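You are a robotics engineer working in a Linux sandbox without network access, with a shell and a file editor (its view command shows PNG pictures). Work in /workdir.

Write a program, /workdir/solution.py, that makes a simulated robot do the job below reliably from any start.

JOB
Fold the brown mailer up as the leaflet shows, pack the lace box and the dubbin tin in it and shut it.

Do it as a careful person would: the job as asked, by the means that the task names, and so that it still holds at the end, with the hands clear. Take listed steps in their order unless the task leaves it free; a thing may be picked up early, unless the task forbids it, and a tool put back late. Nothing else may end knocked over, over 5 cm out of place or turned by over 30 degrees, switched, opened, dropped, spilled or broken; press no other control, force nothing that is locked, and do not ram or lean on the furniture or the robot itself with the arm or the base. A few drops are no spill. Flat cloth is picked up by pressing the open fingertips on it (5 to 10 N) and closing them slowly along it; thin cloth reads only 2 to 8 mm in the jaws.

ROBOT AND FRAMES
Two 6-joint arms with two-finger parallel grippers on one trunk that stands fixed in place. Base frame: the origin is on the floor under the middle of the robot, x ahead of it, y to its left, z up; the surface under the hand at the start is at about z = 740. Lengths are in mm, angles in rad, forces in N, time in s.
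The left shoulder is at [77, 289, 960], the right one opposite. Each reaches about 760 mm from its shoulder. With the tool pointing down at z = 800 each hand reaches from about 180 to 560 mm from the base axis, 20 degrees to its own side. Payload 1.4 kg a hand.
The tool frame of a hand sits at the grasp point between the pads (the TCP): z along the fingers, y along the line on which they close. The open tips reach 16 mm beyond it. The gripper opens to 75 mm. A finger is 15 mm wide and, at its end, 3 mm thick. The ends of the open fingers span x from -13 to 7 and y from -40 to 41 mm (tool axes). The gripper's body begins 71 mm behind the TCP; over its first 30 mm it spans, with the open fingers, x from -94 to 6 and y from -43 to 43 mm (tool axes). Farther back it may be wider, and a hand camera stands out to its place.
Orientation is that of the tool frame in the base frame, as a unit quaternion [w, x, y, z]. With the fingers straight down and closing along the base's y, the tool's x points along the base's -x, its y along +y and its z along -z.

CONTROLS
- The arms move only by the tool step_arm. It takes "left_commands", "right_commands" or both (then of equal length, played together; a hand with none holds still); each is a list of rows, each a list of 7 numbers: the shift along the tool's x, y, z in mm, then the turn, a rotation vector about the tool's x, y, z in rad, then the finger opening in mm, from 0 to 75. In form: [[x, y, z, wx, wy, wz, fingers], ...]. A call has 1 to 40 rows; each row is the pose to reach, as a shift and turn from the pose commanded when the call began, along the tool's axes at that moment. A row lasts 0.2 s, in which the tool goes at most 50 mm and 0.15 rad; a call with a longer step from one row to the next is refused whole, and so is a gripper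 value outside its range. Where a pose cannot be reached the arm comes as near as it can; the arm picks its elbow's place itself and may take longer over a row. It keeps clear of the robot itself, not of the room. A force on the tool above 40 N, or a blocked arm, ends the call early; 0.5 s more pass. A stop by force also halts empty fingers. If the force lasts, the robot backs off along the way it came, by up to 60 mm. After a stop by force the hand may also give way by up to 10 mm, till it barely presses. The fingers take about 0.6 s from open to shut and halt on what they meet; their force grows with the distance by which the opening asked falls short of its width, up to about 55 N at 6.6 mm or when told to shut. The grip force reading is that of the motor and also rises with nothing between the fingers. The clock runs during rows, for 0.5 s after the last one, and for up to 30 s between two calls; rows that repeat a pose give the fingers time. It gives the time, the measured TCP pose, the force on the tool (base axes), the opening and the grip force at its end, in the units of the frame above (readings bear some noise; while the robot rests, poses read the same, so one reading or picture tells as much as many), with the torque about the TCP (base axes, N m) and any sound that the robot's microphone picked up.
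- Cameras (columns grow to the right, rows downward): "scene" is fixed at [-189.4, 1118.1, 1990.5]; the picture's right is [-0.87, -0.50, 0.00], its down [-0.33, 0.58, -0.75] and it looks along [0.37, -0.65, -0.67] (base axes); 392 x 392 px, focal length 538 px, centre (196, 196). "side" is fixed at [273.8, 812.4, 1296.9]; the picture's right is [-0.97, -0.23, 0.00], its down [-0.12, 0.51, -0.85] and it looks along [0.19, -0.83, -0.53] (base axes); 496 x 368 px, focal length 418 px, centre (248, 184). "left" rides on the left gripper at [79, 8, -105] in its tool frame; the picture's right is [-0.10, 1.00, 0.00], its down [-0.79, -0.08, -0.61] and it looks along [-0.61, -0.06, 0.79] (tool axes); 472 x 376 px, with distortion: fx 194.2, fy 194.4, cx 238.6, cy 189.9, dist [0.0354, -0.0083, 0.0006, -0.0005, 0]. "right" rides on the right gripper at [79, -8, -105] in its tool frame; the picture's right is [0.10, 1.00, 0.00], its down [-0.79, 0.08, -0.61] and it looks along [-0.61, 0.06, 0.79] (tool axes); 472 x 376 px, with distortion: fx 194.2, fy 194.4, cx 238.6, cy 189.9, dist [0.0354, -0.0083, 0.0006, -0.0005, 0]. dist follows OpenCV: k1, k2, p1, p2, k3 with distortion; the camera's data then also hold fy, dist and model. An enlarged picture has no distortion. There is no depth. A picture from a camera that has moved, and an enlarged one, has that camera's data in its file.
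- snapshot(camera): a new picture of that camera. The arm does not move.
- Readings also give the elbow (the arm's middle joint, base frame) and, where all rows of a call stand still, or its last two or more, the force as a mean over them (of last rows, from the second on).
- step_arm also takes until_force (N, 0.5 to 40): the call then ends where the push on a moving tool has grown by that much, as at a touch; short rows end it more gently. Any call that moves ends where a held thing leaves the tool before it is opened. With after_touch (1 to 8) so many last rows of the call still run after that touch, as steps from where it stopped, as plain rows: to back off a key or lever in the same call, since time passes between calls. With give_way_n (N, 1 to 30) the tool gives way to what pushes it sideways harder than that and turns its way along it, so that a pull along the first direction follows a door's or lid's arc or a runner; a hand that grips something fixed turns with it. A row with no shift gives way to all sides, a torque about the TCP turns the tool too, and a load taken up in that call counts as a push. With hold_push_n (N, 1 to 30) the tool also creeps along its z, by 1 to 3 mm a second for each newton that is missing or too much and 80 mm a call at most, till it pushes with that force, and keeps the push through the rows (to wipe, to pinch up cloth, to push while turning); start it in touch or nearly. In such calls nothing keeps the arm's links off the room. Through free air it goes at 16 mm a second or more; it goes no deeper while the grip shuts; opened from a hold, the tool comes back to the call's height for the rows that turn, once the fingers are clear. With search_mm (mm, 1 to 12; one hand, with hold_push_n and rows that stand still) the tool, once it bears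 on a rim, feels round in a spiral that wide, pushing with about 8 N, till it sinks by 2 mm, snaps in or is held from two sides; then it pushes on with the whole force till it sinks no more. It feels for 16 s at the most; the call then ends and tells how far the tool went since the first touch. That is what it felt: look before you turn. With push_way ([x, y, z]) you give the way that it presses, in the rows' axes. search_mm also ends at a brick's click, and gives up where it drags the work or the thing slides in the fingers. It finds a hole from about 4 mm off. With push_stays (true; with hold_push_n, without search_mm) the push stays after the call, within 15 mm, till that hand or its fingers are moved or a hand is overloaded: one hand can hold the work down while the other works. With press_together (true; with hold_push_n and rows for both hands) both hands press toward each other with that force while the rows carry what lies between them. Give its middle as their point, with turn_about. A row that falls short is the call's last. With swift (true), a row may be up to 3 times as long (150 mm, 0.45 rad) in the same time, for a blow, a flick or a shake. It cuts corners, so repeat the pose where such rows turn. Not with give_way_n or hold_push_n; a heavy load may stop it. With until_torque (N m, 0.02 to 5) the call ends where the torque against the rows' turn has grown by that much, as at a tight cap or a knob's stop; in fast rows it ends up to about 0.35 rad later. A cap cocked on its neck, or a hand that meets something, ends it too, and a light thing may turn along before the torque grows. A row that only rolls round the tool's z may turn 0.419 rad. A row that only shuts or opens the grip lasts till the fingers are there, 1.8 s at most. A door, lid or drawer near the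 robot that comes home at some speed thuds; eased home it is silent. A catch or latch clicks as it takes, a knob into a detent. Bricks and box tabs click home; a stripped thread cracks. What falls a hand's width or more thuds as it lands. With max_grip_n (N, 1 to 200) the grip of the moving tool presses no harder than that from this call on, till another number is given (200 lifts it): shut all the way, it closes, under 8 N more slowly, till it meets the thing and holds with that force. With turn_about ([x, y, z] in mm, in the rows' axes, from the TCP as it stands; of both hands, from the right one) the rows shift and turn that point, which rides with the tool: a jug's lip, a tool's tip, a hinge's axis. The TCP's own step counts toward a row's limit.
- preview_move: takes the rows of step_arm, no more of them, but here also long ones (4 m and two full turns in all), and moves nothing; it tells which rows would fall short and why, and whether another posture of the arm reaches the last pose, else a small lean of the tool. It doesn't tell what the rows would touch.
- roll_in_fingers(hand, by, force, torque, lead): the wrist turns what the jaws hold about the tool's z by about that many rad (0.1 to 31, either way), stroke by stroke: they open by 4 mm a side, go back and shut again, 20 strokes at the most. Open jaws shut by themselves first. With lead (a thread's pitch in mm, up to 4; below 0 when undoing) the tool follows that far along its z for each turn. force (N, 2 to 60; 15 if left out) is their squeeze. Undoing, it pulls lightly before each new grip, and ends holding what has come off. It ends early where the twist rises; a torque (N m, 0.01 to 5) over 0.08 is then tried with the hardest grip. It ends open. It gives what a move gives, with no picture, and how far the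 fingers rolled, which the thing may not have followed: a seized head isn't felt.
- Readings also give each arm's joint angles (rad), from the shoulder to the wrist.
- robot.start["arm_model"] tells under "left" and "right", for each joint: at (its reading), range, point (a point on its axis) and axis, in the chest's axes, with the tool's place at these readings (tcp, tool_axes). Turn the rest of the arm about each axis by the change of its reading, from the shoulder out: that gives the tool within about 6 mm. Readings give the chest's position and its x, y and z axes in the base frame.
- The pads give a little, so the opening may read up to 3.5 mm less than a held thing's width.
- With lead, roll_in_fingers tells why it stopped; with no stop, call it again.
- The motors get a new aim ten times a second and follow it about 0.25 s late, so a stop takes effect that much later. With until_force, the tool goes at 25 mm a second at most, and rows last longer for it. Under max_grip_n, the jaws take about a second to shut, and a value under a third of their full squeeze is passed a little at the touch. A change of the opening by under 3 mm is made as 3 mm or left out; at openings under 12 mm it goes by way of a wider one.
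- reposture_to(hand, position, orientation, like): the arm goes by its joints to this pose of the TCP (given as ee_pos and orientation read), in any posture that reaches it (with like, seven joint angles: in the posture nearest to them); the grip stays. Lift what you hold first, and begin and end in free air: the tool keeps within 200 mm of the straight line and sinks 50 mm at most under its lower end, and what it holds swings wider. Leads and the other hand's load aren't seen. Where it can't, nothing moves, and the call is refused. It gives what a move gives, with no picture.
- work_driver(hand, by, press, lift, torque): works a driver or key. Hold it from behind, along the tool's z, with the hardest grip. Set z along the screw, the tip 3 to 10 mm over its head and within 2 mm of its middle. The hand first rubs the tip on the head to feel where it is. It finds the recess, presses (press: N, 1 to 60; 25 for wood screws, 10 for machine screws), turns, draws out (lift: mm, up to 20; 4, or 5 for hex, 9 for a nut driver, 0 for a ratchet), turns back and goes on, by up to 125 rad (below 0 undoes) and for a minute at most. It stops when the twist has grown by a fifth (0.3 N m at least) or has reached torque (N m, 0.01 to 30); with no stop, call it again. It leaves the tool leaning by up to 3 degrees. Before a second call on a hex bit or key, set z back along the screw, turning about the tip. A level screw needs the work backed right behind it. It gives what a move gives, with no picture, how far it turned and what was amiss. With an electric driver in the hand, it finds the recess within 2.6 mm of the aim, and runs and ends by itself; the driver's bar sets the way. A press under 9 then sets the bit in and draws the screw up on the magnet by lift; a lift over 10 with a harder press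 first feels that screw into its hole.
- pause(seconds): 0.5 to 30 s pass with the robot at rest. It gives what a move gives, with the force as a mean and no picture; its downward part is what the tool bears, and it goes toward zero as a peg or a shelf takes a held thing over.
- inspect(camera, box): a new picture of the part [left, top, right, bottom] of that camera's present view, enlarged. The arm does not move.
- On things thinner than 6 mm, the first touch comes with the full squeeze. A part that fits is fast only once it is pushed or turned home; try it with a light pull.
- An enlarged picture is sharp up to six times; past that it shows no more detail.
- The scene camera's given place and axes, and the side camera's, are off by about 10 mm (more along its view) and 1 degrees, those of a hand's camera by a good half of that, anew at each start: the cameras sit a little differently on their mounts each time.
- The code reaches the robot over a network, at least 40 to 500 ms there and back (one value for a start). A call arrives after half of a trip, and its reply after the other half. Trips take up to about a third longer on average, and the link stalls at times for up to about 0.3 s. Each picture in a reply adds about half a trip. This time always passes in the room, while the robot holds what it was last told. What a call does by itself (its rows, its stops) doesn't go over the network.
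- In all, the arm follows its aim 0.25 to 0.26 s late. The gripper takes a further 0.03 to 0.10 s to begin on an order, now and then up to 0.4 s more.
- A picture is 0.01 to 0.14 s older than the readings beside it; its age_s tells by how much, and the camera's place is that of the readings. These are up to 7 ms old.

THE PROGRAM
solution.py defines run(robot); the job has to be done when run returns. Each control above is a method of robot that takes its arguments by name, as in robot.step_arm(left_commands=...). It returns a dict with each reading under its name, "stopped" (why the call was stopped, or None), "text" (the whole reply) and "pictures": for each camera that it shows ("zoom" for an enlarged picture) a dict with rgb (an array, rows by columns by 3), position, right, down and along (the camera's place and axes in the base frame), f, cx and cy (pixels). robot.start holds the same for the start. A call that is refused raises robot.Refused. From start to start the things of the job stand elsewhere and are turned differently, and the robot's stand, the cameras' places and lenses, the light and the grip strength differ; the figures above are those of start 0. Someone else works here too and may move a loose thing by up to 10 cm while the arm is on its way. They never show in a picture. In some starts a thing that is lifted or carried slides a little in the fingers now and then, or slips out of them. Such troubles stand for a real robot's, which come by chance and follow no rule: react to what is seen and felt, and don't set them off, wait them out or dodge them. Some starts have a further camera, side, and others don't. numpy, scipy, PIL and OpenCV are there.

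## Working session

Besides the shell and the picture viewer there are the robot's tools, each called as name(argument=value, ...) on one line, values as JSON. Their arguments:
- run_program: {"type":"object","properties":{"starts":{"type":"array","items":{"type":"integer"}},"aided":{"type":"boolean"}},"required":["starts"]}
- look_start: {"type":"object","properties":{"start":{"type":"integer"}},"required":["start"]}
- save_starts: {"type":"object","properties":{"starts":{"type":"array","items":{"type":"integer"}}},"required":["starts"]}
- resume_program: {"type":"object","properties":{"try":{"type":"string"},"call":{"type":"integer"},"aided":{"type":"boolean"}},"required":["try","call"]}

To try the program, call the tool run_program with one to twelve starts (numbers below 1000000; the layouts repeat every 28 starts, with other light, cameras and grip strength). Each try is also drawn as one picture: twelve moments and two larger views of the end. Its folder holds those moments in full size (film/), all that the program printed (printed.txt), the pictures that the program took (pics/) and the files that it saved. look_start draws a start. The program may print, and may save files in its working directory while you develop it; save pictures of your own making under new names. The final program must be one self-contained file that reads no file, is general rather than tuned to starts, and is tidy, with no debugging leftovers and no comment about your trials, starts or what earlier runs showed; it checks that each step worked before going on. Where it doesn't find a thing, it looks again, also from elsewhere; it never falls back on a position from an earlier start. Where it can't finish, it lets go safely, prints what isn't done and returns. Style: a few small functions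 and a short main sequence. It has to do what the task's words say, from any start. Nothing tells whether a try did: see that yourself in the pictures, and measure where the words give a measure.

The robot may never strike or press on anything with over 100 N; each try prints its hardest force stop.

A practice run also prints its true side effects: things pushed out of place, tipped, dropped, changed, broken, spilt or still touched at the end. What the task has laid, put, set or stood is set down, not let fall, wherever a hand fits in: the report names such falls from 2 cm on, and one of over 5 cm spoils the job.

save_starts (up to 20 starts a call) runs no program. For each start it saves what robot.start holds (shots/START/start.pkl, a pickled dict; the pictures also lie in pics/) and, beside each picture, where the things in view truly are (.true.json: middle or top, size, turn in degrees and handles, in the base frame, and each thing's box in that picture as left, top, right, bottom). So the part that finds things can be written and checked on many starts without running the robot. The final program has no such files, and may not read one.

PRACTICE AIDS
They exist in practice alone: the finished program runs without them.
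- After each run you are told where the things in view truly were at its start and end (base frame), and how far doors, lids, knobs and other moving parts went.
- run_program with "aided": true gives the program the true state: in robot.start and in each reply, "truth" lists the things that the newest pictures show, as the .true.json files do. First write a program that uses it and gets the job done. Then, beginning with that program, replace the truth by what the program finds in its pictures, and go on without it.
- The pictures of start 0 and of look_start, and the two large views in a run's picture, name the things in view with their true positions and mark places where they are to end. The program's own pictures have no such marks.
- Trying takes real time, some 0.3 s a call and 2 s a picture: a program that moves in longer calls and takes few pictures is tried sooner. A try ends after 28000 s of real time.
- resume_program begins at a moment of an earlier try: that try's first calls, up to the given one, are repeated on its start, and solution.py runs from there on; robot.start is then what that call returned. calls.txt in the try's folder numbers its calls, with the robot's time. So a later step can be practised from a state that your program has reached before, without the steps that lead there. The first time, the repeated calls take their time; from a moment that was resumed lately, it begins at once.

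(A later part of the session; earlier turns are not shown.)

run_program(starts=[196,201,204,207,209,212,213,215,217,220,221,222])

```text
start 196: the program ran to its end; ended at 1135 s after 658 calls; force stops 0; side effects: none; picture: runs/086_start196/film.png
truly, at the start (base frame, mm): brown mailer middle [411.0, -49.0, 741.0], turned -98.0 degrees; lace box middle [647.0, -268.0, 748.0], turned -96.0 degrees; brown mailer inside top [415.0, -50.0, 743.0], turned -98.0 degrees; dubbin tin middle [428.0, 370.0, 749.0], turned 167.0 degrees; brown mailer left front ear middle [340.0, 84.0, 741.0], turned to -0.0 degrees (shut 90.0, open 0.0); brown mailer left wall top middle [435.0, 114.0, 741.0], turned to 0.0 degrees (shut 90.0, open 0.0); brown mailer left inner wall middle [440.0, 148.0, 741.0], turned to 0.0 degrees (shut 90.0, open 0.0); brown mailer left outer wall middle [430.0, 80.0, 741.0], turned to -0.0 degrees (shut 90.0, open 0.0); brown mailer front wall middle [322.0, -36.0, 741.0], turned to 0.0 degrees (shut 90.0, open 0.0); brown mailer left back ear middle [517.0, 58.0, 741.0], turned to 0.0 degrees (shut 90.0, open 0.0); brown mailer right inner wall middle [382.0, -246.0, 741.0], turned to 0.0 degrees (shut 90.0, open 0.0); brown mailer back wall middle [501.0, -62.0, 741.0], turned to -0.0 degrees (shut 90.0, open 0.0); brown mailer right wall top middle [387.0, -212.0, 741.0], turned to 0.0 degrees (shut 90.0, open 0.0); brown mailer right front ear middle [305.0, -156.0, 741.0], turned to -0.0 degrees (shut 90.0, open 0.0); brown mailer left lid wing middle [605.0, 34.0, 741.0], turned to 0.0 degrees (shut 90.0, open 0.0); brown mailer right outer wall middle [392.0, -178.0, 741.0], turned to -0.0 degrees (shut 90.0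, open 0.0)
truly, at the end (base frame, mm): brown mailer middle [376.0, -1.0, 741.0], turned -92.0 degrees; lace box middle [370.0, -25.0, 751.0], turned 87.0 degrees; brown mailer inside top [380.0, -1.0, 743.0], turned -92.0 degrees; dubbin tin middle [380.0, 50.0, 752.0], turned 46.0 degrees; brown mailer left wall top middle [379.0, 94.0, 804.0], turned to 94.2 degrees (shut 90.0, open 0.0); brown mailer right wall top middle [373.0, -96.0, 804.0], turned to 94.4 degrees (shut 90.0, open 0.0); brown mailer right front ear middle [339.0, -95.0, 772.0], turned to 89.5 degrees (shut 90.0, open 0.0); brown mailer left outer wall middle [379.0, 97.0, 773.0], turned to 89.6 degrees (shut 90.0, open 0.0); brown mailer left front ear middle [346.0, 95.0, 772.0], turned to 89.5 degrees (shut 90.0, open 0.0); brown mailer right outer wall middle [372.0, -99.0, 773.0], turned to 89.6 degrees (shut 90.0, open 0.0); brown mailer left inner wall middle [379.0, 90.0, 773.0], turned to 85.1 degrees (shut 90.0, open 0.0); brown mailer left lid wing middle [379.0, 85.0, 779.0], turned to 93.1 degrees (shut 90.0, open 0.0); brown mailer right inner wall middle [373.0, -92.0, 773.0], turned to 84.9 degrees (shut 90.0, open 0.0); brown mailer right lid wing middle [373.0, -87.0, 779.0], turned to 92.8 degrees (shut 90.0, open 0.0); brown mailer left back ear middle [411.0, 93.0, 771.0], turned to 89.5 degrees (shut 90.0, open 0.0); brown mailer right back ear middle [405.0, -97.0, 771.0], turned to 89.5 degrees (shut 90.0, open 0.0)
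truly, parts that move: brown mailer left front ear turns from 90 (shut) to 0 (open) degrees: -0 at the start, -54.3 to 151.4 on the way, 89.5 at the end; brown mailer left wall top turns from 90 (shut) to 0 (open) degrees: 0 at the start, -0.1 to 98.7 on the way, 94.2 at the end; brown mailer left inner wall turns from 90 (shut) to 0 (open) degrees: 0 at the start, -0.3 to 110.3 on the way, 85.1 at the end; brown mailer left outer wall turns from 90 (shut) to 0 (open) degrees: -0 at the start, -0 to 90.4 on the way, 89.6 at the end; brown mailer front wall turns from 90 (shut) to 0 (open) degrees: 0 at the start, 0 to 153.7 on the way, 89.2 at the end; brown mailer left back ear turns from 90 (shut) to 0 (open) degrees: 0 at the start, -69.2 to 149.7 on the way, 89.5 at the end; brown mailer right inner wall turns from 90 (shut) to 0 (open) degrees: 0 at the start, 0 to 105.4 on the way, 84.9 at the end; brown mailer back wall turns from 90 (shut) to 0 (open) degrees: -0 at the start, -0 to 158.2 on the way, 91.2 at the end
The mailer is folded, packed and shut.

start 201: the program ran to its end; ended at 1054 s after 609 calls; force stops 1, the hardest at 40 N; side effects: none; picture: runs/086_start201/film.png
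truly, at the start (base frame, mm): brown mailer middle [285.0, 86.0, 741.0], turned -88.0 degrees; lace box middle [510.0, -161.0, 748.0], turned -46.0 degrees; brown mailer inside top [289.0, 86.0, 743.0], turned -88.0 degrees; dubbin tin middle [515.0, 395.0, 749.0], turned 150.0 degrees; brown mailer left back ear middle [371.0, 209.0, 741.0], turned to 0.0 degrees (shut 90.0, open 0.0); brown mailer left inner wall middle [279.0, 285.0, 741.0], turned to 0.0 degrees (shut 90.0, open 0.0); brown mailer left wall top middle [280.0, 250.0, 741.0], turned to 0.0 degrees (shut 90.0, open 0.0); brown mailer left outer wall middle [281.0, 216.0, 741.0], turned to -0.0 degrees (shut 90.0, open 0.0); brown mailer left lid wing middle [462.0, 201.0, 741.0], turned to 0.0 degrees (shut 90.0, open 0.0); brown mailer left front ear middle [192.0, 204.0, 741.0], turned to -0.0 degrees (shut 90.0, open 0.0); brown mailer back wall middle [375.0, 88.0, 741.0], turned to -0.0 degrees (shut 90.0, open 0.0); brown mailer lid middle [464.0, 90.0, 741.0], turned to -0.0 degrees (shut 90.0, open 0.0); brown mailer front wall middle [194.0, 83.0, 741.0], turned to 0.0 degrees (shut 90.0, open 0.0); brown mailer tuck flap middle [549.0, 93.0, 741.0], turned to -0.0 degrees (shut 90.0, open 0.0); brown mailer right inner wall middle [290.0, -113.0, 741.0], turned to 0.0 degrees (shut 90.0, open 0.0); brown mailer right back ear middle [377.0, -33.0, 741.0], turned to 0.0 degrees (shut 90.0, open 0.0)
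truly, at the end (base frame, mm): brown mailer middle [284.0, 67.0, 741.0], turned -72.0 degrees; lace box middle [328.0, 53.0, 751.0], turned 108.0 degrees; brown mailer inside top [288.0, 69.0, 743.0], turned -72.0 degrees; dubbin tin middle [401.0, 455.0, 749.0], turned 179.0 degrees; brown mailer left lid wing middle [325.0, 172.0, 866.0], turned to 91.9 degrees (shut 90.0, open 0.0); brown mailer right lid wing middle [380.0, 8.0, 866.0], turned to 92.1 degrees (shut 90.0, open 0.0); brown mailer lid middle [371.0, 96.0, 853.0], turned to -31.8 degrees (shut 90.0, open 0.0); brown mailer right wall top middle [314.0, -23.0, 804.0], turned to 94.4 degrees (shut 90.0, open 0.0); brown mailer tuck flap middle [391.0, 103.0, 927.0], turned to 52.4 degrees (shut 90.0, open 0.0); brown mailer back wall middle [341.0, 86.0, 773.0], turned to 88.9 degrees (shut 90.0, open 0.0); brown mailer right inner wall middle [313.0, -19.0, 773.0], turned to 85.0 degrees (shut 90.0, open 0.0); brown mailer right back ear middle [345.0, -12.0, 772.0], turned to 89.5 degrees (shut 90.0, open 0.0); brown mailer right outer wall middle [315.0, -26.0, 773.0], turned to 89.6 degrees (shut 90.0, open 0.0); brown mailer front wall middle [228.0, 49.0, 773.0], turned to 89.4 degrees (shut 90.0, open 0.0); brown mailer right front ear middle [282.0, -33.0, 772.0], turned to 89.5 degrees (shut 90.0, open 0.0); brown mailer left wall top middle [254.0, 158.0, 804.0], turned to 94.3 degrees (shut 90.0, open 0.0)
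truly, parts that move: brown mailer left back ear turns from 90 (shut) to 0 (open) degrees: 0 at the start, -67.4 to 149.5 on the way, 89.5 at the end; brown mailer left inner wall turns from 90 (shut) to 0 (open) degrees: 0 at the start, -0.6 to 107.2 on the way, 85 at the end; brown mailer left wall top turns from 90 (shut) to 0 (open) degrees: 0 at the start, -0.6 to 99 on the way, 94.3 at the end; brown mailer left outer wall turns from 90 (shut) to 0 (open) degrees: -0 at the start, -0 to 90.4 on the way, 89.6 at the end; brown mailer left lid wing turns from 90 (shut) to 0 (open) degrees: 0 at the start, -5.9 to 160.4 on the way, 91.9 at the end; brown mailer left front ear turns from 90 (shut) to 0 (open) degrees: -0 at the start, -69.6 to 149.7 on the way, 89.5 at the end; brown mailer back wall turns from 90 (shut) to 0 (open) degrees: -0 at the start, -0 to 157.7 on the way, 88.9 at the end; brown mailer lid turns from 90 (shut) to 0 (open) degrees: -0 at the start, -60.6 to 9.9 on the way, -31.8 at the end
Stopped: the lace box could not be picked up. Not done: packing the lace box, packing the dubbin tin, shutting the lid.

start 204: the program ran to its end; ended at 1257 s after 650 calls; force stops 0; side effects: none; picture: runs/086_start204/film.png
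truly, at the start (base frame, mm): brown mailer middle [374.0, 101.0, 741.0], turned 8.0 degrees; lace box middle [238.0, -239.0, 748.0], turned -26.0 degrees; brown mailer inside top [374.0, 105.0, 743.0], turned 8.0 degrees; dubbin tin middle [268.0, 479.0, 749.0], turned -75.0 degrees; brown mailer left front ear middle [267.0, -5.0, 741.0], turned to -0.0 degrees (shut 90.0, open 0.0); brown mailer left outer wall middle [246.0, 83.0, 741.0], turned to -0.0 degrees (shut 90.0, open 0.0); brown mailer front wall middle [387.0, 12.0, 741.0], turned to 0.0 degrees (shut 90.0, open 0.0); brown mailer left wall top middle [211.0, 78.0, 741.0], turned to -0.0 degrees (shut 90.0, open 0.0); brown mailer left inner wall middle [177.0, 73.0, 741.0], turned to -0.0 degrees (shut 90.0, open 0.0); brown mailer left lid wing middle [240.0, 264.0, 741.0], turned to 0.0 degrees (shut 90.0, open 0.0); brown mailer lid middle [349.0, 279.0, 741.0], turned to -0.0 degrees (shut 90.0, open 0.0); brown mailer tuck flap middle [337.0, 363.0, 741.0], turned to -0.0 degrees (shut 90.0, open 0.0); brown mailer left back ear middle [242.0, 172.0, 741.0], turned to 0.0 degrees (shut 90.0, open 0.0); brown mailer back wall middle [362.0, 191.0, 741.0], turned to -0.0 degrees (shut 90.0, open 0.0); brown mailer right lid wing middle [458.0, 295.0, 741.0], turned to 0.0 degrees (shut 90.0, open 0.0); brown mailer right front ear middle [507.0, 30.0, 741.0], turned to -0.0 degrees (shut 90.0, open 0.0)
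truly, at the end (base frame, mm): brown mailer middle [387.0, -10.0, 741.0], turned -89.0 degrees; lace box middle [393.0, -37.0, 751.0], turned 91.0 degrees; brown mailer inside top [391.0, -10.0, 743.0], turned -89.0 degrees; dubbin tin middle [383.0, 37.0, 752.0], turned 137.0 degrees; brown mailer left wall top middle [386.0, 86.0, 804.0], turned to 94.2 degrees (shut 90.0, open 0.0); brown mailer right wall top middle [389.0, -105.0, 804.0], turned to 94.3 degrees (shut 90.0, open 0.0); brown mailer left front ear middle [353.0, 85.0, 772.0], turned to 89.5 degrees (shut 90.0, open 0.0); brown mailer left outer wall middle [386.0, 89.0, 773.0], turned to 89.6 degrees (shut 90.0, open 0.0); brown mailer right front ear middle [355.0, -105.0, 772.0], turned to 89.5 degrees (shut 90.0, open 0.0); brown mailer right outer wall middle [389.0, -108.0, 773.0], turned to 89.6 degrees (shut 90.0, open 0.0); brown mailer left lid wing middle [386.0, 77.0, 779.0], turned to 91.7 degrees (shut 90.0, open 0.0); brown mailer left inner wall middle [386.0, 82.0, 773.0], turned to 85.2 degrees (shut 90.0, open 0.0); brown mailer right inner wall middle [388.0, -101.0, 773.0], turned to 85.0 degrees (shut 90.0, open 0.0); brown mailer right lid wing middle [389.0, -95.0, 779.0], turned to 93.4 degrees (shut 90.0, open 0.0); brown mailer left back ear middle [418.0, 86.0, 771.0], turned to 89.5 degrees (shut 90.0, open 0.0); brown mailer right back ear middle [421.0, -104.0, 771.0], turned to 89.5 degrees (shut 90.0, open 0.0)
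truly, parts that move: brown mailer left front ear turns from 90 (shut) to 0 (open) degrees: -0 at the start, -70.1 to 152.1 on the way, 89.5 at the end; brown mailer left outer wall turns from 90 (shut) to 0 (open) degrees: -0 at the start, -0 to 90.4 on the way, 89.6 at the end; brown mailer front wall turns from 90 (shut) to 0 (open) degrees: 0 at the start, 0 to 158.5 on the way, 89.2 at the end; brown mailer left wall top turns from 90 (shut) to 0 (open) degrees: -0 at the start, -0 to 99.1 on the way, 94.2 at the end; brown mailer left inner wall turns from 90 (shut) to 0 (open) degrees: -0 at the start, -0 to 110.4 on the way, 85.2 at the end; brown mailer left lid wing turns from 90 (shut) to 0 (open) degrees: 0 at the start, -4.4 to 162.4 on the way, 91.7 at the end; brown mailer lid turns from 90 (shut) to 0 (open) degrees: -0 at the start, -60.9 to 91.1 on the way, 91.1 at the end; brown mailer tuck flap turns from 90 (shut) to 0 (open) degrees: -0 at the start, -0 to 121.5 on the way, 88.5 at the end
The mailer is folded, packed and shut.

start 207: the program ran to its end; ended at 1313 s after 734 calls; force stops 3, the hardest at 51 N; side effects: none; picture: runs/086_start207/film.png
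truly, at the start (base frame, mm): brown mailer middle [480.0, 35.0, 741.0], turned -123.0 degrees; lace box middle [475.0, -301.0, 748.0], turned -83.0 degrees; brown mailer inside top [484.0, 32.0, 743.0], turned -123.0 degrees; dubbin tin middle [478.0, 407.0, 749.0], turned 147.0 degrees; brown mailer right inner wall middle [372.0, -133.0, 741.0], turned to 0.0 degrees (shut 90.0, open 0.0); brown mailer right wall top middle [391.0, -104.0, 741.0], turned to 0.0 degrees (shut 90.0, open 0.0); brown mailer right front ear middle [340.0, -19.0, 741.0], turned to -0.0 degrees (shut 90.0, open 0.0); brown mailer right outer wall middle [410.0, -75.0, 741.0], turned to -0.0 degrees (shut 90.0, open 0.0); brown mailer right back ear middle [489.0, -116.0, 741.0], turned to 0.0 degrees (shut 90.0, open 0.0); brown mailer front wall middle [404.0, 83.0, 741.0], turned to 0.0 degrees (shut 90.0, open 0.0); brown mailer back wall middle [556.0, -15.0, 741.0], turned to -0.0 degrees (shut 90.0, open 0.0); brown mailer right lid wing middle [572.0, -156.0, 741.0], turned to 0.0 degrees (shut 90.0, open 0.0); brown mailer lid middle [631.0, -63.0, 741.0], turned to -0.0 degrees (shut 90.0, open 0.0); brown mailer left front ear middle [471.0, 185.0, 741.0], turned to -0.0 degrees (shut 90.0, open 0.0); brown mailer left outer wall middle [551.0, 144.0, 741.0], turned to -0.0 degrees (shut 90.0, open 0.0); brown mailer left back ear middle [621.0, 88.0, 741.0], turned to 0.0 degrees (shut 90.0, open 0.0)
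truly, at the end (base frame, mm): brown mailer middle [312.0, -25.0, 741.0], turned -140.0 degrees; lace box middle [283.0, -37.0, 751.0], turned 35.0 degrees; brown mailer inside top [315.0, -28.0, 743.0], turned -140.0 degrees; dubbin tin middle [356.0, 5.0, 752.0], turned -18.0 degrees; brown mailer front wall middle [274.0, 21.0, 773.0], turned to 89.5 degrees (shut 90.0, open 0.0); brown mailer tuck flap middle [327.0, -43.0, 932.0], turned to 56.8 degrees (shut 90.0, open 0.0); brown mailer lid middle [346.0, -66.0, 862.0], turned to 4.2 degrees (shut 90.0, open 0.0); brown mailer left front ear middle [364.0, 61.0, 772.0], turned to 89.5 degrees (shut 90.0, open 0.0); brown mailer left wall top middle [385.0, 36.0, 804.0], turned to 94.2 degrees (shut 90.0, open 0.0); brown mailer right front ear middle [218.0, -60.0, 772.0], turned to 89.5 degrees (shut 90.0, open 0.0); brown mailer right wall top middle [239.0, -86.0, 804.0], turned to 94.4 degrees (shut 90.0, open 0.0); brown mailer right lid wing middle [264.0, -103.0, 860.0], turned to 91.6 degrees (shut 90.0, open 0.0); brown mailer left lid wing middle [413.0, 13.0, 861.0], turned to 49.9 degrees (shut 90.0, open 0.0); brown mailer left inner wall middle [382.0, 33.0, 773.0], turned to 85.2 degrees (shut 90.0, open 0.0); brown mailer right inner wall middle [242.0, -83.0, 773.0], turned to 85.0 degrees (shut 90.0, open 0.0); brown mailer left outer wall middle [388.0, 38.0, 773.0], turned to 89.6 degrees (shut 90.0, open 0.0)
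truly, parts that move: brown mailer right inner wall turns from 90 (shut) to 0 (open) degrees: 0 at the start, -0.3 to 107.9 on the way, 85 at the end; brown mailer right wall top turns from 90 (shut) to 0 (open) degrees: 0 at the start, -0.9 to 98.1 on the way, 94.4 at the end; brown mailer right front ear turns from 90 (shut) to 0 (open) degrees: -0 at the start, -70.1 to 150.4 on the way, 89.5 at the end; brown mailer right outer wall turns from 90 (shut) to 0 (open) degrees: -0 at the start, -0 to 90.4 on the way, 89.6 at the end; brown mailer right back ear turns from 90 (shut) to 0 (open) degrees: 0 at the start, -65.7 to 144.5 on the way, 89.5 at the end; brown mailer front wall turns from 90 (shut) to 0 (open) degrees: 0 at the start, 0 to 158.5 on the way, 89.5 at the end; brown mailer back wall turns from 90 (shut) to 0 (open) degrees: -0 at the start, -0.1 to 157.2 on the way, 90.9 at the end; brown mailer right lid wing turns from 90 (shut) to 0 (open) degrees: 0 at the start, 0 to 160.4 on the way, 91.6 at the end
Stopped: the mailer could not be pinned by its side wall. Not done: shutting the lid.

start 209: the program ran to its end; ended at 1127 s after 610 calls; force stops 0; side effects: none; picture: runs/086_start209/film.png
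truly, at the start (base frame, mm): brown mailer middle [390.0, 108.0, 741.0], turned -96.0 degrees; lace box middle [450.0, -203.0, 748.0], turned 176.0 degrees; brown mailer inside top [394.0, 108.0, 743.0], turned -96.0 degrees; dubbin tin middle [441.0, 453.0, 749.0], turned -129.0 degrees; brown mailer right front ear middle [289.0, -2.0, 741.0], turned to -0.0 degrees (shut 90.0, open 0.0); brown mailer right wall top middle [373.0, -55.0, 741.0], turned to 0.0 degrees (shut 90.0, open 0.0); brown mailer right outer wall middle [376.0, -21.0, 741.0], turned to -0.0 degrees (shut 90.0, open 0.0); brown mailer right inner wall middle [369.0, -90.0, 741.0], turned to 0.0 degrees (shut 90.0, open 0.0); brown mailer front wall middle [301.0, 118.0, 741.0], turned to 0.0 degrees (shut 90.0, open 0.0); brown mailer right back ear middle [466.0, -22.0, 741.0], turned to 0.0 degrees (shut 90.0, open 0.0); brown mailer back wall middle [481.0, 99.0, 741.0], turned to -0.0 degrees (shut 90.0, open 0.0); brown mailer left front ear middle [315.0, 238.0, 741.0], turned to -0.0 degrees (shut 90.0, open 0.0); brown mailer right lid wing middle [558.0, -21.0, 741.0], turned to 0.0 degrees (shut 90.0, open 0.0); brown mailer left outer wall middle [404.0, 238.0, 741.0], turned to -0.0 degrees (shut 90.0, open 0.0); brown mailer left inner wall middle [412.0, 306.0, 741.0], turned to 0.0 degrees (shut 90.0, open 0.0); brown mailer lid middle [569.0, 89.0, 741.0], turned to -0.0 degrees (shut 90.0, open 0.0)
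truly, at the end (base frame, mm): brown mailer middle [377.0, 1.0, 741.0], turned -92.0 degrees; lace box middle [377.0, -24.0, 751.0], turned -93.0 degrees; brown mailer inside top [381.0, 1.0, 743.0], turned -92.0 degrees; dubbin tin middle [383.0, 50.0, 752.0], turned 111.0 degrees; brown mailer left wall top middle [381.0, 96.0, 804.0], turned to 94.1 degrees (shut 90.0, open 0.0); brown mailer right wall top middle [373.0, -94.0, 804.0], turned to 94.4 degrees (shut 90.0, open 0.0); brown mailer left front ear middle [348.0, 97.0, 772.0], turned to 89.5 degrees (shut 90.0, open 0.0); brown mailer left outer wall middle [381.0, 99.0, 773.0], turned to 89.6 degrees (shut 90.0, open 0.0); brown mailer right outer wall middle [373.0, -98.0, 773.0], turned to 89.6 degrees (shut 90.0, open 0.0); brown mailer right front ear middle [340.0, -93.0, 772.0], turned to 89.5 degrees (shut 90.0, open 0.0); brown mailer left lid wing middle [381.0, 87.0, 779.0], turned to 91.1 degrees (shut 90.0, open 0.0); brown mailer left inner wall middle [381.0, 92.0, 773.0], turned to 85.3 degrees (shut 90.0, open 0.0); brown mailer right inner wall middle [374.0, -90.0, 773.0], turned to 84.9 degrees (shut 90.0, open 0.0); brown mailer right lid wing middle [374.0, -85.0, 779.0], turned to 92.9 degrees (shut 90.0, open 0.0); brown mailer right back ear middle [406.0, -95.0, 771.0], turned to 89.5 degrees (shut 90.0, open 0.0); brown mailer left back ear middle [413.0, 95.0, 771.0], turned to 89.5 degrees (shut 90.0, open 0.0)
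truly, parts that move: brown mailer right front ear turns from 90 (shut) to 0 (open) degrees: -0 at the start, -70.5 to 152.9 on the way, 89.5 at the end; brown mailer right wall top turns from 90 (shut) to 0 (open) degrees: 0 at the start, -0.2 to 99.3 on the way, 94.4 at the end; brown mailer right outer wall turns from 90 (shut) to 0 (open) degrees: -0 at the start, -0 to 90.4 on the way, 89.6 at the end; brown mailer right inner wall turns from 90 (shut) to 0 (open) degrees: 0 at the start, -0.4 to 109.1 on the way, 84.9 at the end; brown mailer front wall turns from 90 (shut) to 0 (open) degrees: 0 at the start, 0 to 158.6 on the way, 89.2 at the end; brown mailer right back ear turns from 90 (shut) to 0 (open) degrees: 0 at the start, -69.4 to 147.3 on the way, 89.5 at the end; brown mailer back wall turns from 90 (shut) to 0 (open) degrees: -0 at the start, -0 to 158.3 on the way, 91.2 at the end; brown mailer left front ear turns from 90 (shut) to 0 (open) degrees: -0 at the start, -70.5 to 152.2 on the way, 89.5 at the end
The mailer is folded, packed and shut.

start 212: the program ran to its end; ended at 1079 s after 620 calls; force stops 1, the hardest at 40 N; side effects: none; picture: runs/086_start212/film.png
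truly, at the start (base frame, mm): brown mailer middle [275.0, -59.0, 741.0], turned -64.0 degrees; lace box middle [196.0, -397.0, 748.0], turned 70.0 degrees; brown mailer inside top [278.0, -58.0, 743.0], turned -64.0 degrees; dubbin tin middle [419.0, 413.0, 749.0], turned -59.0 degrees; brown mailer left back ear middle [302.0, 89.0, 741.0], turned to 0.0 degrees (shut 90.0, open 0.0); brown mailer left lid wing middle [389.0, 119.0, 741.0], turned to 0.0 degrees (shut 90.0, open 0.0); brown mailer left outer wall middle [218.0, 58.0, 741.0], turned to -0.0 degrees (shut 90.0, open 0.0); brown mailer left wall top middle [203.0, 89.0, 741.0], turned to 0.0 degrees (shut 90.0, open 0.0); brown mailer left inner wall middle [188.0, 120.0, 741.0], turned to 0.0 degrees (shut 90.0, open 0.0); brown mailer right outer wall middle [332.0, -176.0, 741.0], turned to -0.0 degrees (shut 90.0, open 0.0); brown mailer right front ear middle [248.0, -207.0, 741.0], turned to -0.0 degrees (shut 90.0, open 0.0); brown mailer right wall top middle [347.0, -208.0, 741.0], turned to 0.0 degrees (shut 90.0, open 0.0); brown mailer back wall middle [356.0, -20.0, 741.0], turned to -0.0 degrees (shut 90.0, open 0.0); brown mailer lid middle [436.0, 19.0, 741.0], turned to -0.0 degrees (shut 90.0, open 0.0); brown mailer front wall middle [194.0, -99.0, 741.0], turned to 0.0 degrees (shut 90.0, open 0.0); brown mailer right inner wall middle [362.0, -238.0, 741.0], turned to 0.0 degrees (shut 90.0, open 0.0)
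truly, at the end (base frame, mm): brown mailer middle [370.0, -18.0, 741.0], turned -90.0 degrees; lace box middle [361.0, -51.0, 751.0], turned -90.0 degrees; brown mailer inside top [374.0, -18.0, 743.0], turned -90.0 degrees; dubbin tin middle [371.0, 33.0, 752.0], turned -178.0 degrees; brown mailer left wall top middle [370.0, 77.0, 804.0], turned to 94.3 degrees (shut 90.0, open 0.0); brown mailer right wall top middle [370.0, -113.0, 804.0], turned to 94.4 degrees (shut 90.0, open 0.0); brown mailer right outer wall middle [370.0, -116.0, 773.0], turned to 89.6 degrees (shut 90.0, open 0.0); brown mailer right front ear middle [337.0, -113.0, 772.0], turned to 89.5 degrees (shut 90.0, open 0.0); brown mailer left outer wall middle [370.0, 81.0, 773.0], turned to 89.6 degrees (shut 90.0, open 0.0); brown mailer right inner wall middle [370.0, -109.0, 773.0], turned to 85.0 degrees (shut 90.0, open 0.0); brown mailer left inner wall middle [370.0, 74.0, 773.0], turned to 85.0 degrees (shut 90.0, open 0.0); brown mailer right lid wing middle [371.0, -104.0, 779.0], turned to 92.7 degrees (shut 90.0, open 0.0); brown mailer left lid wing middle [370.0, 68.0, 779.0], turned to 93.6 degrees (shut 90.0, open 0.0); brown mailer left back ear middle [402.0, 77.0, 771.0], turned to 89.5 degrees (shut 90.0, open 0.0); brown mailer right back ear middle [403.0, -113.0, 771.0], turned to 89.5 degrees (shut 90.0, open 0.0); brown mailer lid middle [370.0, -18.0, 802.0], turned to 91.1 degrees (shut 90.0, open 0.0)
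truly, parts that move: brown mailer left back ear turns from 90 (shut) to 0 (open) degrees: 0 at the start, -72.1 to 150.2 on the way, 89.5 at the end; brown mailer left lid wing turns from 90 (shut) to 0 (open) degrees: 0 at the start, -4.6 to 161.7 on the way, 93.6 at the end; brown mailer left outer wall turns from 90 (shut) to 0 (open) degrees: -0 at the start, -0 to 90.4 on the way, 89.6 at the end; brown mailer left wall top turns from 90 (shut) to 0 (open) degrees: 0 at the start, -0.8 to 99 on the way, 94.3 at the end; brown mailer left inner wall turns from 90 (shut) to 0 (open) degrees: 0 at the start, -0.1 to 106.5 on the way, 85 at the end; brown mailer right outer wall turns from 90 (shut) to 0 (open) degrees: -0 at the start, -0 to 90.4 on the way, 89.6 at the end; brown mailer right front ear turns from 90 (shut) to 0 (open) degrees: -0 at the start, -65.4 to 153.5 on the way, 89.5 at the end; brown mailer right wall top turns from 90 (shut) to 0 (open) degrees: 0 at the start, -0.1 to 99.2 on the way, 94.4 at the end
The mailer is folded, packed and shut.

start 213: the program ran to its end; ended at 1115 s after 631 calls; force stops 0; side effects: none; picture: runs/086_start213/film.png
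truly, at the start (base frame, mm): brown mailer middle [472.0, -21.0, 741.0], turned -54.0 degrees; lace box middle [424.0, -321.0, 748.0], turned -128.0 degrees; brown mailer inside top [476.0, -18.0, 743.0], turned -54.0 degrees; dubbin tin middle [582.0, 330.0, 749.0], turned 136.0 degrees; brown mailer front wall middle [399.0, -74.0, 741.0], turned to 0.0 degrees (shut 90.0, open 0.0); brown mailer left front ear middle [329.0, 25.0, 741.0], turned to -0.0 degrees (shut 90.0, open 0.0); brown mailer right front ear middle [471.0, -171.0, 741.0], turned to -0.0 degrees (shut 90.0, open 0.0); brown mailer left outer wall middle [396.0, 85.0, 741.0], turned to -0.0 degrees (shut 90.0, open 0.0); brown mailer right outer wall middle [549.0, -126.0, 741.0], turned to -0.0 degrees (shut 90.0, open 0.0); brown mailer left wall top middle [376.0, 113.0, 741.0], turned to 0.0 degrees (shut 90.0, open 0.0); brown mailer right wall top middle [569.0, -154.0, 741.0], turned to 0.0 degrees (shut 90.0, open 0.0); brown mailer left inner wall middle [355.0, 141.0, 741.0], turned to 0.0 degrees (shut 90.0, open 0.0); brown mailer back wall middle [546.0, 33.0, 741.0], turned to -0.0 degrees (shut 90.0, open 0.0); brown mailer right inner wall middle [589.0, -182.0, 741.0], turned to 0.0 degrees (shut 90.0, open 0.0); brown mailer left back ear middle [473.0, 130.0, 741.0], turned to 0.0 degrees (shut 90.0, open 0.0); brown mailer right back ear middle [616.0, -66.0, 741.0], turned to 0.0 degrees (shut 90.0, open 0.0)
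truly, at the end (base frame, mm): brown mailer middle [382.0, -13.0, 741.0], turned -90.0 degrees; lace box middle [385.0, -37.0, 751.0], turned -91.0 degrees; brown mailer inside top [386.0, -13.0, 743.0], turned -90.0 degrees; dubbin tin middle [385.0, 38.0, 752.0], turned 104.0 degrees; brown mailer left wall top middle [383.0, 82.0, 804.0], turned to 94.4 degrees (shut 90.0, open 0.0); brown mailer right wall top middle [381.0, -108.0, 804.0], turned to 94.4 degrees (shut 90.0, open 0.0); brown mailer left front ear middle [350.0, 82.0, 772.0], turned to 89.5 degrees (shut 90.0, open 0.0); brown mailer left outer wall middle [383.0, 86.0, 773.0], turned to 89.6 degrees (shut 90.0, open 0.0); brown mailer right front ear middle [348.0, -108.0, 772.0], turned to 89.5 degrees (shut 90.0, open 0.0); brown mailer right outer wall middle [381.0, -112.0, 773.0], turned to 89.6 degrees (shut 90.0, open 0.0); brown mailer left lid wing middle [383.0, 73.0, 779.0], turned to 93.1 degrees (shut 90.0, open 0.0); brown mailer left inner wall middle [383.0, 78.0, 773.0], turned to 84.9 degrees (shut 90.0, open 0.0); brown mailer right inner wall middle [381.0, -104.0, 773.0], turned to 84.9 degrees (shut 90.0, open 0.0); brown mailer right lid wing middle [382.0, -99.0, 779.0], turned to 93.4 degrees (shut 90.0, open 0.0); brown mailer left back ear middle [415.0, 82.0, 771.0], turned to 89.5 degrees (shut 90.0, open 0.0); brown mailer right back ear middle [414.0, -108.0, 771.0], turned to 89.5 degrees (shut 90.0, open 0.0)
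truly, parts that move: brown mailer front wall turns from 90 (shut) to 0 (open) degrees: 0 at the start, 0 to 158.4 on the way, 89.2 at the end; brown mailer left front ear turns from 90 (shut) to 0 (open) degrees: -0 at the start, -69.6 to 150.4 on the way, 89.5 at the end; brown mailer right front ear turns from 90 (shut) to 0 (open) degrees: -0 at the start, -69.6 to 152 on the way, 89.5 at the end; brown mailer left outer wall turns from 90 (shut) to 0 (open) degrees: -0 at the start, -0 to 90.4 on the way, 89.6 at the end; brown mailer right outer wall turns from 90 (shut) to 0 (open) degrees: -0 at the start, -0 to 90.4 on the way, 89.6 at the end; brown mailer left wall top turns from 90 (shut) to 0 (open) degrees: 0 at the start, -0.3 to 99.4 on the way, 94.4 at the end; brown mailer right wall top turns from 90 (shut) to 0 (open) degrees: 0 at the start, -1 to 98.6 on the way, 94.4 at the end; brown mailer left inner wall turns from 90 (shut) to 0 (open) degrees: 0 at the start, -0.1 to 109.8 on the way, 84.9 at the end
The mailer is folded, packed and shut.

start 215: the program ran to its end; ended at 1220 s after 623 calls; force stops 0; side effects: none; picture: runs/086_start215/film.png
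truly, at the start (base frame, mm): brown mailer middle [376.0, 106.0, 741.0], turned -72.0 degrees; lace box middle [405.0, -188.0, 748.0], turned 175.0 degrees; brown mailer inside top [380.0, 107.0, 743.0], turned -72.0 degrees; dubbin tin middle [395.0, 449.0, 749.0], turned -101.0 degrees; brown mailer right front ear middle [329.0, -37.0, 741.0], turned to -0.0 degrees (shut 90.0, open 0.0); brown mailer front wall middle [290.0, 78.0, 741.0], turned to 0.0 degrees (shut 90.0, open 0.0); brown mailer right outer wall middle [416.0, -18.0, 741.0], turned to -0.0 degrees (shut 90.0, open 0.0); brown mailer right wall top middle [427.0, -51.0, 741.0], turned to 0.0 degrees (shut 90.0, open 0.0); brown mailer right inner wall middle [437.0, -83.0, 741.0], turned to 0.0 degrees (shut 90.0, open 0.0); brown mailer left front ear middle [254.0, 194.0, 741.0], turned to -0.0 degrees (shut 90.0, open 0.0); brown mailer right back ear middle [498.0, 18.0, 741.0], turned to 0.0 degrees (shut 90.0, open 0.0); brown mailer back wall middle [463.0, 134.0, 741.0], turned to -0.0 degrees (shut 90.0, open 0.0); brown mailer left outer wall middle [337.0, 230.0, 741.0], turned to -0.0 degrees (shut 90.0, open 0.0); brown mailer left wall top middle [326.0, 263.0, 741.0], turned to 0.0 degrees (shut 90.0, open 0.0); brown mailer left inner wall middle [315.0, 296.0, 741.0], turned to 0.0 degrees (shut 90.0, open 0.0); brown mailer left back ear middle [424.0, 249.0, 741.0], turned to 0.0 degrees (shut 90.0, open 0.0)
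truly, at the end (base frame, mm): brown mailer middle [381.0, -16.0, 741.0], turned -90.0 degrees; lace box middle [382.0, -39.0, 751.0], turned -91.0 degrees; brown mailer inside top [385.0, -16.0, 743.0], turned -90.0 degrees; dubbin tin middle [384.0, 36.0, 752.0], turned 139.0 degrees; brown mailer left wall top middle [381.0, 79.0, 804.0], turned to 94.8 degrees (shut 90.0, open 0.0); brown mailer right wall top middle [381.0, -111.0, 804.0], turned to 94.4 degrees (shut 90.0, open 0.0); brown mailer left front ear middle [348.0, 79.0, 772.0], turned to 89.5 degrees (shut 90.0, open 0.0); brown mailer left outer wall middle [381.0, 83.0, 773.0], turned to 89.6 degrees (shut 90.0, open 0.0); brown mailer right outer wall middle [381.0, -114.0, 773.0], turned to 89.6 degrees (shut 90.0, open 0.0); brown mailer right front ear middle [348.0, -111.0, 772.0], turned to 89.5 degrees (shut 90.0, open 0.0); brown mailer left inner wall middle [381.0, 76.0, 773.0], turned to 85.2 degrees (shut 90.0, open 0.0); brown mailer left lid wing middle [382.0, 70.0, 779.0], turned to 93.1 degrees (shut 90.0, open 0.0); brown mailer right inner wall middle [381.0, -107.0, 773.0], turned to 84.9 degrees (shut 90.0, open 0.0); brown mailer right lid wing middle [382.0, -102.0, 779.0], turned to 93.0 degrees (shut 90.0, open 0.0); brown mailer left back ear middle [413.0, 79.0, 771.0], turned to 89.5 degrees (shut 90.0, open 0.0); brown mailer right back ear middle [413.0, -111.0, 771.0], turned to 89.5 degrees (shut 90.0, open 0.0)
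truly, parts that move: brown mailer right front ear turns from 90 (shut) to 0 (open) degrees: -0 at the start, -61.6 to 150.8 on the way, 89.5 at the end; brown mailer front wall turns from 90 (shut) to 0 (open) degrees: 0 at the start, 0 to 155.9 on the way, 89.2 at the end; brown mailer right outer wall turns from 90 (shut) to 0 (open) degrees: -0 at the start, -0 to 90.4 on the way, 89.6 at the end; brown mailer right wall top turns from 90 (shut) to 0 (open) degrees: 0 at the start, -0.2 to 99 on the way, 94.4 at the end; brown mailer right inner wall turns from 90 (shut) to 0 (open) degrees: 0 at the start, -0.4 to 108.7 on the way, 84.9 at the end; brown mailer left front ear turns from 90 (shut) to 0 (open) degrees: -0 at the start, -61.6 to 149.6 on the way, 89.5 at the end; brown mailer right back ear turns from 90 (shut) to 0 (open) degrees: 0 at the start, -69.9 to 148.5 on the way, 89.5 at the end; brown mailer back wall turns from 90 (shut) to 0 (open) degrees: -0 at the start, -0 to 158.5 on the way, 91.2 at the end
The mailer is folded, packed and shut.

start 217: the program ran to its end; ended at 1243 s after 649 calls; force stops 0; side effects: none; picture: runs/086_start217/film.png
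truly, at the start (base frame, mm): brown mailer middle [450.0, 192.0, 741.0], turned -120.0 degrees; lace box middle [620.0, -231.0, 748.0], turned 42.0 degrees; brown mailer inside top [453.0, 190.0, 743.0], turned -120.0 degrees; dubbin tin middle [350.0, 535.0, 749.0], turned -81.0 degrees; brown mailer right inner wall middle [351.0, 19.0, 741.0], turned to 0.0 degrees (shut 90.0, open 0.0); brown mailer right wall top middle [368.0, 49.0, 741.0], turned to 0.0 degrees (shut 90.0, open 0.0); brown mailer right front ear middle [312.0, 131.0, 741.0], turned to -0.0 degrees (shut 90.0, open 0.0); brown mailer right outer wall middle [385.0, 79.0, 741.0], turned to -0.0 degrees (shut 90.0, open 0.0); brown mailer right back ear middle [467.0, 43.0, 741.0], turned to 0.0 degrees (shut 90.0, open 0.0); brown mailer front wall middle [371.0, 237.0, 741.0], turned to 0.0 degrees (shut 90.0, open 0.0); brown mailer right lid wing middle [551.0, 7.0, 741.0], turned to 0.0 degrees (shut 90.0, open 0.0); brown mailer back wall middle [528.0, 147.0, 741.0], turned to -0.0 degrees (shut 90.0, open 0.0); brown mailer left front ear middle [432.0, 342.0, 741.0], turned to -0.0 degrees (shut 90.0, open 0.0); brown mailer lid middle [606.0, 103.0, 741.0], turned to -0.0 degrees (shut 90.0, open 0.0); brown mailer left outer wall middle [514.0, 305.0, 741.0], turned to -0.0 degrees (shut 90.0, open 0.0); brown mailer left back ear middle [587.0, 253.0, 741.0], turned to 0.0 degrees (shut 90.0, open 0.0)
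truly, at the end (base frame, mm): brown mailer middle [371.0, 5.0, 741.0], turned -90.0 degrees; lace box middle [375.0, -17.0, 751.0], turned 90.0 degrees; brown mailer inside top [375.0, 5.0, 743.0], turned -90.0 degrees; dubbin tin middle [373.0, 57.0, 752.0], turned 158.0 degrees; brown mailer left wall top middle [371.0, 100.0, 804.0], turned to 94.0 degrees (shut 90.0, open 0.0); brown mailer right wall top middle [371.0, -90.0, 804.0], turned to 94.5 degrees (shut 90.0, open 0.0); brown mailer left front ear middle [338.0, 100.0, 772.0], turned to 89.5 degrees (shut 90.0, open 0.0); brown mailer left outer wall middle [371.0, 104.0, 773.0], turned to 89.6 degrees (shut 90.0, open 0.0); brown mailer right outer wall middle [371.0, -93.0, 773.0], turned to 89.6 degrees (shut 90.0, open 0.0); brown mailer right front ear middle [338.0, -90.0, 772.0], turned to 89.5 degrees (shut 90.0, open 0.0); brown mailer left lid wing middle [371.0, 92.0, 779.0], turned to 89.5 degrees (shut 90.0, open 0.0); brown mailer left inner wall middle [371.0, 97.0, 773.0], turned to 85.3 degrees (shut 90.0, open 0.0); brown mailer right inner wall middle [371.0, -86.0, 773.0], turned to 84.8 degrees (shut 90.0, open 0.0); brown mailer right lid wing middle [372.0, -80.0, 779.0], turned to 93.5 degrees (shut 90.0, open 0.0); brown mailer left back ear middle [403.0, 100.0, 771.0], turned to 89.5 degrees (shut 90.0, open 0.0); brown mailer right back ear middle [403.0, -90.0, 771.0], turned to 89.5 degrees (shut 90.0, open 0.0)
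truly, parts that move: brown mailer right inner wall turns from 90 (shut) to 0 (open) degrees: 0 at the start, -0.2 to 109 on the way, 84.8 at the end; brown mailer right wall top turns from 90 (shut) to 0 (open) degrees: 0 at the start, -0.5 to 99.6 on the way, 94.5 at the end; brown mailer right front ear turns from 90 (shut) to 0 (open) degrees: -0 at the start, -71.4 to 150.1 on the way, 89.5 at the end; brown mailer right outer wall turns from 90 (shut) to 0 (open) degrees: -0 at the start, -0 to 90.4 on the way, 89.6 at the end; brown mailer right back ear turns from 90 (shut) to 0 (open) degrees: 0 at the start, -71 to 146.5 on the way, 89.5 at the end; brown mailer front wall turns from 90 (shut) to 0 (open) degrees: 0 at the start, 0 to 158.9 on the way, 89.2 at the end; brown mailer right lid wing turns from 90 (shut) to 0 (open) degrees: 0 at the start, -3.4 to 161.9 on the way, 93.5 at the end; brown mailer back wall turns from 90 (shut) to 0 (open) degrees: -0 at the start, -0 to 158.8 on the way, 91.2 at the end
The mailer is folded, packed and shut.

start 220: the program ran to its end; ended at 1125 s after 665 calls; force stops 0; side effects: none; picture: runs/086_start220/film.png
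truly, at the start (base frame, mm): brown mailer middle [463.0, 93.0, 741.0], turned -37.0 degrees; lace box middle [664.0, -252.0, 748.0], turned -107.0 degrees; brown mailer inside top [466.0, 97.0, 743.0], turned -37.0 degrees; dubbin tin middle [417.0, 391.0, 749.0], turned 25.0 degrees; brown mailer left wall top middle [331.0, 192.0, 741.0], turned to 0.0 degrees (shut 90.0, open 0.0); brown mailer left outer wall middle [359.0, 171.0, 741.0], turned to -0.0 degrees (shut 90.0, open 0.0); brown mailer left inner wall middle [303.0, 212.0, 741.0], turned to 0.0 degrees (shut 90.0, open 0.0); brown mailer left back ear middle [419.0, 237.0, 741.0], turned to 0.0 degrees (shut 90.0, open 0.0); brown mailer left front ear middle [313.0, 94.0, 741.0], turned to -0.0 degrees (shut 90.0, open 0.0); brown mailer left lid wing middle [482.0, 304.0, 741.0], turned to 0.0 degrees (shut 90.0, open 0.0); brown mailer back wall middle [517.0, 166.0, 741.0], turned to -0.0 degrees (shut 90.0, open 0.0); brown mailer front wall middle [409.0, 21.0, 741.0], turned to 0.0 degrees (shut 90.0, open 0.0); brown mailer lid middle [570.0, 238.0, 741.0], turned to -0.0 degrees (shut 90.0, open 0.0); brown mailer right back ear middle [614.0, 93.0, 741.0], turned to 0.0 degrees (shut 90.0, open 0.0); brown mailer right outer wall middle [568.0, 16.0, 741.0], turned to -0.0 degrees (shut 90.0, open 0.0); brown mailer tuck flap middle [621.0, 306.0, 741.0], turned to -0.0 degrees (shut 90.0, open 0.0)
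truly, at the end (base frame, mm): brown mailer middle [377.0, -18.0, 741.0], turned -91.0 degrees; lace box middle [368.0, -49.0, 751.0], turned 88.0 degrees; brown mailer inside top [381.0, -18.0, 743.0], turned -91.0 degrees; dubbin tin middle [380.0, 34.0, 752.0], turned -124.0 degrees; brown mailer left wall top middle [378.0, 77.0, 804.0], turned to 94.4 degrees (shut 90.0, open 0.0); brown mailer right wall top middle [375.0, -113.0, 804.0], turned to 94.5 degrees (shut 90.0, open 0.0); brown mailer left outer wall middle [378.0, 81.0, 773.0], turned to 89.6 degrees (shut 90.0, open 0.0); brown mailer right outer wall middle [375.0, -116.0, 773.0], turned to 89.6 degrees (shut 90.0, open 0.0); brown mailer right front ear middle [342.0, -113.0, 772.0], turned to 89.5 degrees (shut 90.0, open 0.0); brown mailer left front ear middle [345.0, 78.0, 772.0], turned to 89.5 degrees (shut 90.0, open 0.0); brown mailer left lid wing middle [379.0, 69.0, 779.0], turned to 89.9 degrees (shut 90.0, open 0.0); brown mailer left inner wall middle [378.0, 73.0, 773.0], turned to 84.9 degrees (shut 90.0, open 0.0); brown mailer right inner wall middle [375.0, -109.0, 773.0], turned to 84.8 degrees (shut 90.0, open 0.0); brown mailer right lid wing middle [376.0, -104.0, 779.0], turned to 93.3 degrees (shut 90.0, open 0.0); brown mailer left back ear middle [411.0, 77.0, 771.0], turned to 89.5 degrees (shut 90.0, open 0.0); brown mailer right back ear middle [407.0, -114.0, 771.0], turned to 89.5 degrees (shut 90.0, open 0.0)
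truly, parts that move: brown mailer left wall top turns from 90 (shut) to 0 (open) degrees: 0 at the start, -1.3 to 98.4 on the way, 94.4 at the end; brown mailer left outer wall turns from 90 (shut) to 0 (open) degrees: -0 at the start, -0 to 90.4 on the way, 89.6 at the end; brown mailer left inner wall turns from 90 (shut) to 0 (open) degrees: 0 at the start, -0.5 to 109.9 on the way, 84.9 at the end; brown mailer left back ear turns from 90 (shut) to 0 (open) degrees: 0 at the start, -70.3 to 149.8 on the way, 89.5 at the end; brown mailer left front ear turns from 90 (shut) to 0 (open) degrees: -0 at the start, -73.3 to 150 on the way, 89.5 at the end; brown mailer left lid wing turns from 90 (shut) to 0 (open) degrees: 0 at the start, -3.2 to 160.1 on the way, 89.9 at the end; brown mailer back wall turns from 90 (shut) to 0 (open) degrees: -0 at the start, -0 to 158.6 on the way, 91.1 at the end; brown mailer front wall turns from 90 (shut) to 0 (open) degrees: 0 at the start, 0 to 159.5 on the way, 89.3 at the end
The mailer is folded, packed and shut.

start 221: the program ran to its end; ended at 1275 s after 664 calls; force stops 1, the hardest at 40 N; side effects: none; picture: runs/086_start221/film.png
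truly, at the start (base frame, mm): brown mailer middle [339.0, 119.0, 741.0], turned -92.0 degrees; lace box middle [377.0, -214.0, 748.0], turned 41.0 degrees; brown mailer inside top [343.0, 119.0, 743.0], turned -92.0 degrees; dubbin tin middle [567.0, 534.0, 749.0], turned 24.0 degrees; brown mailer right front ear middle [246.0, 1.0, 741.0], turned to -0.0 degrees (shut 90.0, open 0.0); brown mailer right wall top middle [333.0, -46.0, 741.0], turned to 0.0 degrees (shut 90.0, open 0.0); brown mailer right inner wall middle [332.0, -80.0, 741.0], turned to 0.0 degrees (shut 90.0, open 0.0); brown mailer right outer wall middle [334.0, -11.0, 741.0], turned to -0.0 degrees (shut 90.0, open 0.0); brown mailer right back ear middle [424.0, -5.0, 741.0], turned to 0.0 degrees (shut 90.0, open 0.0); brown mailer front wall middle [249.0, 122.0, 741.0], turned to 0.0 degrees (shut 90.0, open 0.0); brown mailer back wall middle [430.0, 116.0, 741.0], turned to -0.0 degrees (shut 90.0, open 0.0); brown mailer right lid wing middle [515.0, 3.0, 741.0], turned to 0.0 degrees (shut 90.0, open 0.0); brown mailer left inner wall middle [346.0, 318.0, 741.0], turned to 0.0 degrees (shut 90.0, open 0.0); brown mailer left front ear middle [254.0, 243.0, 741.0], turned to -0.0 degrees (shut 90.0, open 0.0); brown mailer lid middle [518.0, 113.0, 741.0], turned to -0.0 degrees (shut 90.0, open 0.0); brown mailer left outer wall middle [343.0, 249.0, 741.0], turned to -0.0 degrees (shut 90.0, open 0.0)
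truly, at the end (base frame, mm): brown mailer middle [361.0, -5.0, 741.0], turned -100.0 degrees; lace box middle [351.0, -31.0, 751.0], turned 79.0 degrees; brown mailer inside top [365.0, -6.0, 743.0], turned -100.0 degrees; dubbin tin middle [371.0, 46.0, 752.0], turned -107.0 degrees; brown mailer left wall top middle [378.0, 88.0, 804.0], turned to 94.1 degrees (shut 90.0, open 0.0); brown mailer right wall top middle [344.0, -99.0, 804.0], turned to 94.3 degrees (shut 90.0, open 0.0); brown mailer left front ear middle [345.0, 94.0, 772.0], turned to 89.5 degrees (shut 90.0, open 0.0); brown mailer left outer wall middle [378.0, 92.0, 773.0], turned to 89.6 degrees (shut 90.0, open 0.0); brown mailer right front ear middle [312.0, -93.0, 772.0], turned to 89.5 degrees (shut 90.0, open 0.0); brown mailer right outer wall middle [344.0, -102.0, 773.0], turned to 89.6 degrees (shut 90.0, open 0.0); brown mailer left lid wing middle [377.0, 81.0, 779.0], turned to 89.0 degrees (shut 90.0, open 0.0); brown mailer left inner wall middle [377.0, 85.0, 773.0], turned to 85.3 degrees (shut 90.0, open 0.0); brown mailer right inner wall middle [345.0, -95.0, 773.0], turned to 85.0 degrees (shut 90.0, open 0.0); brown mailer right lid wing middle [347.0, -90.0, 779.0], turned to 93.7 degrees (shut 90.0, open 0.0); brown mailer left back ear middle [409.0, 83.0, 771.0], turned to 89.5 degrees (shut 90.0, open 0.0); brown mailer right back ear middle [376.0, -105.0, 771.0], turned to 89.5 degrees (shut 90.0, open 0.0)
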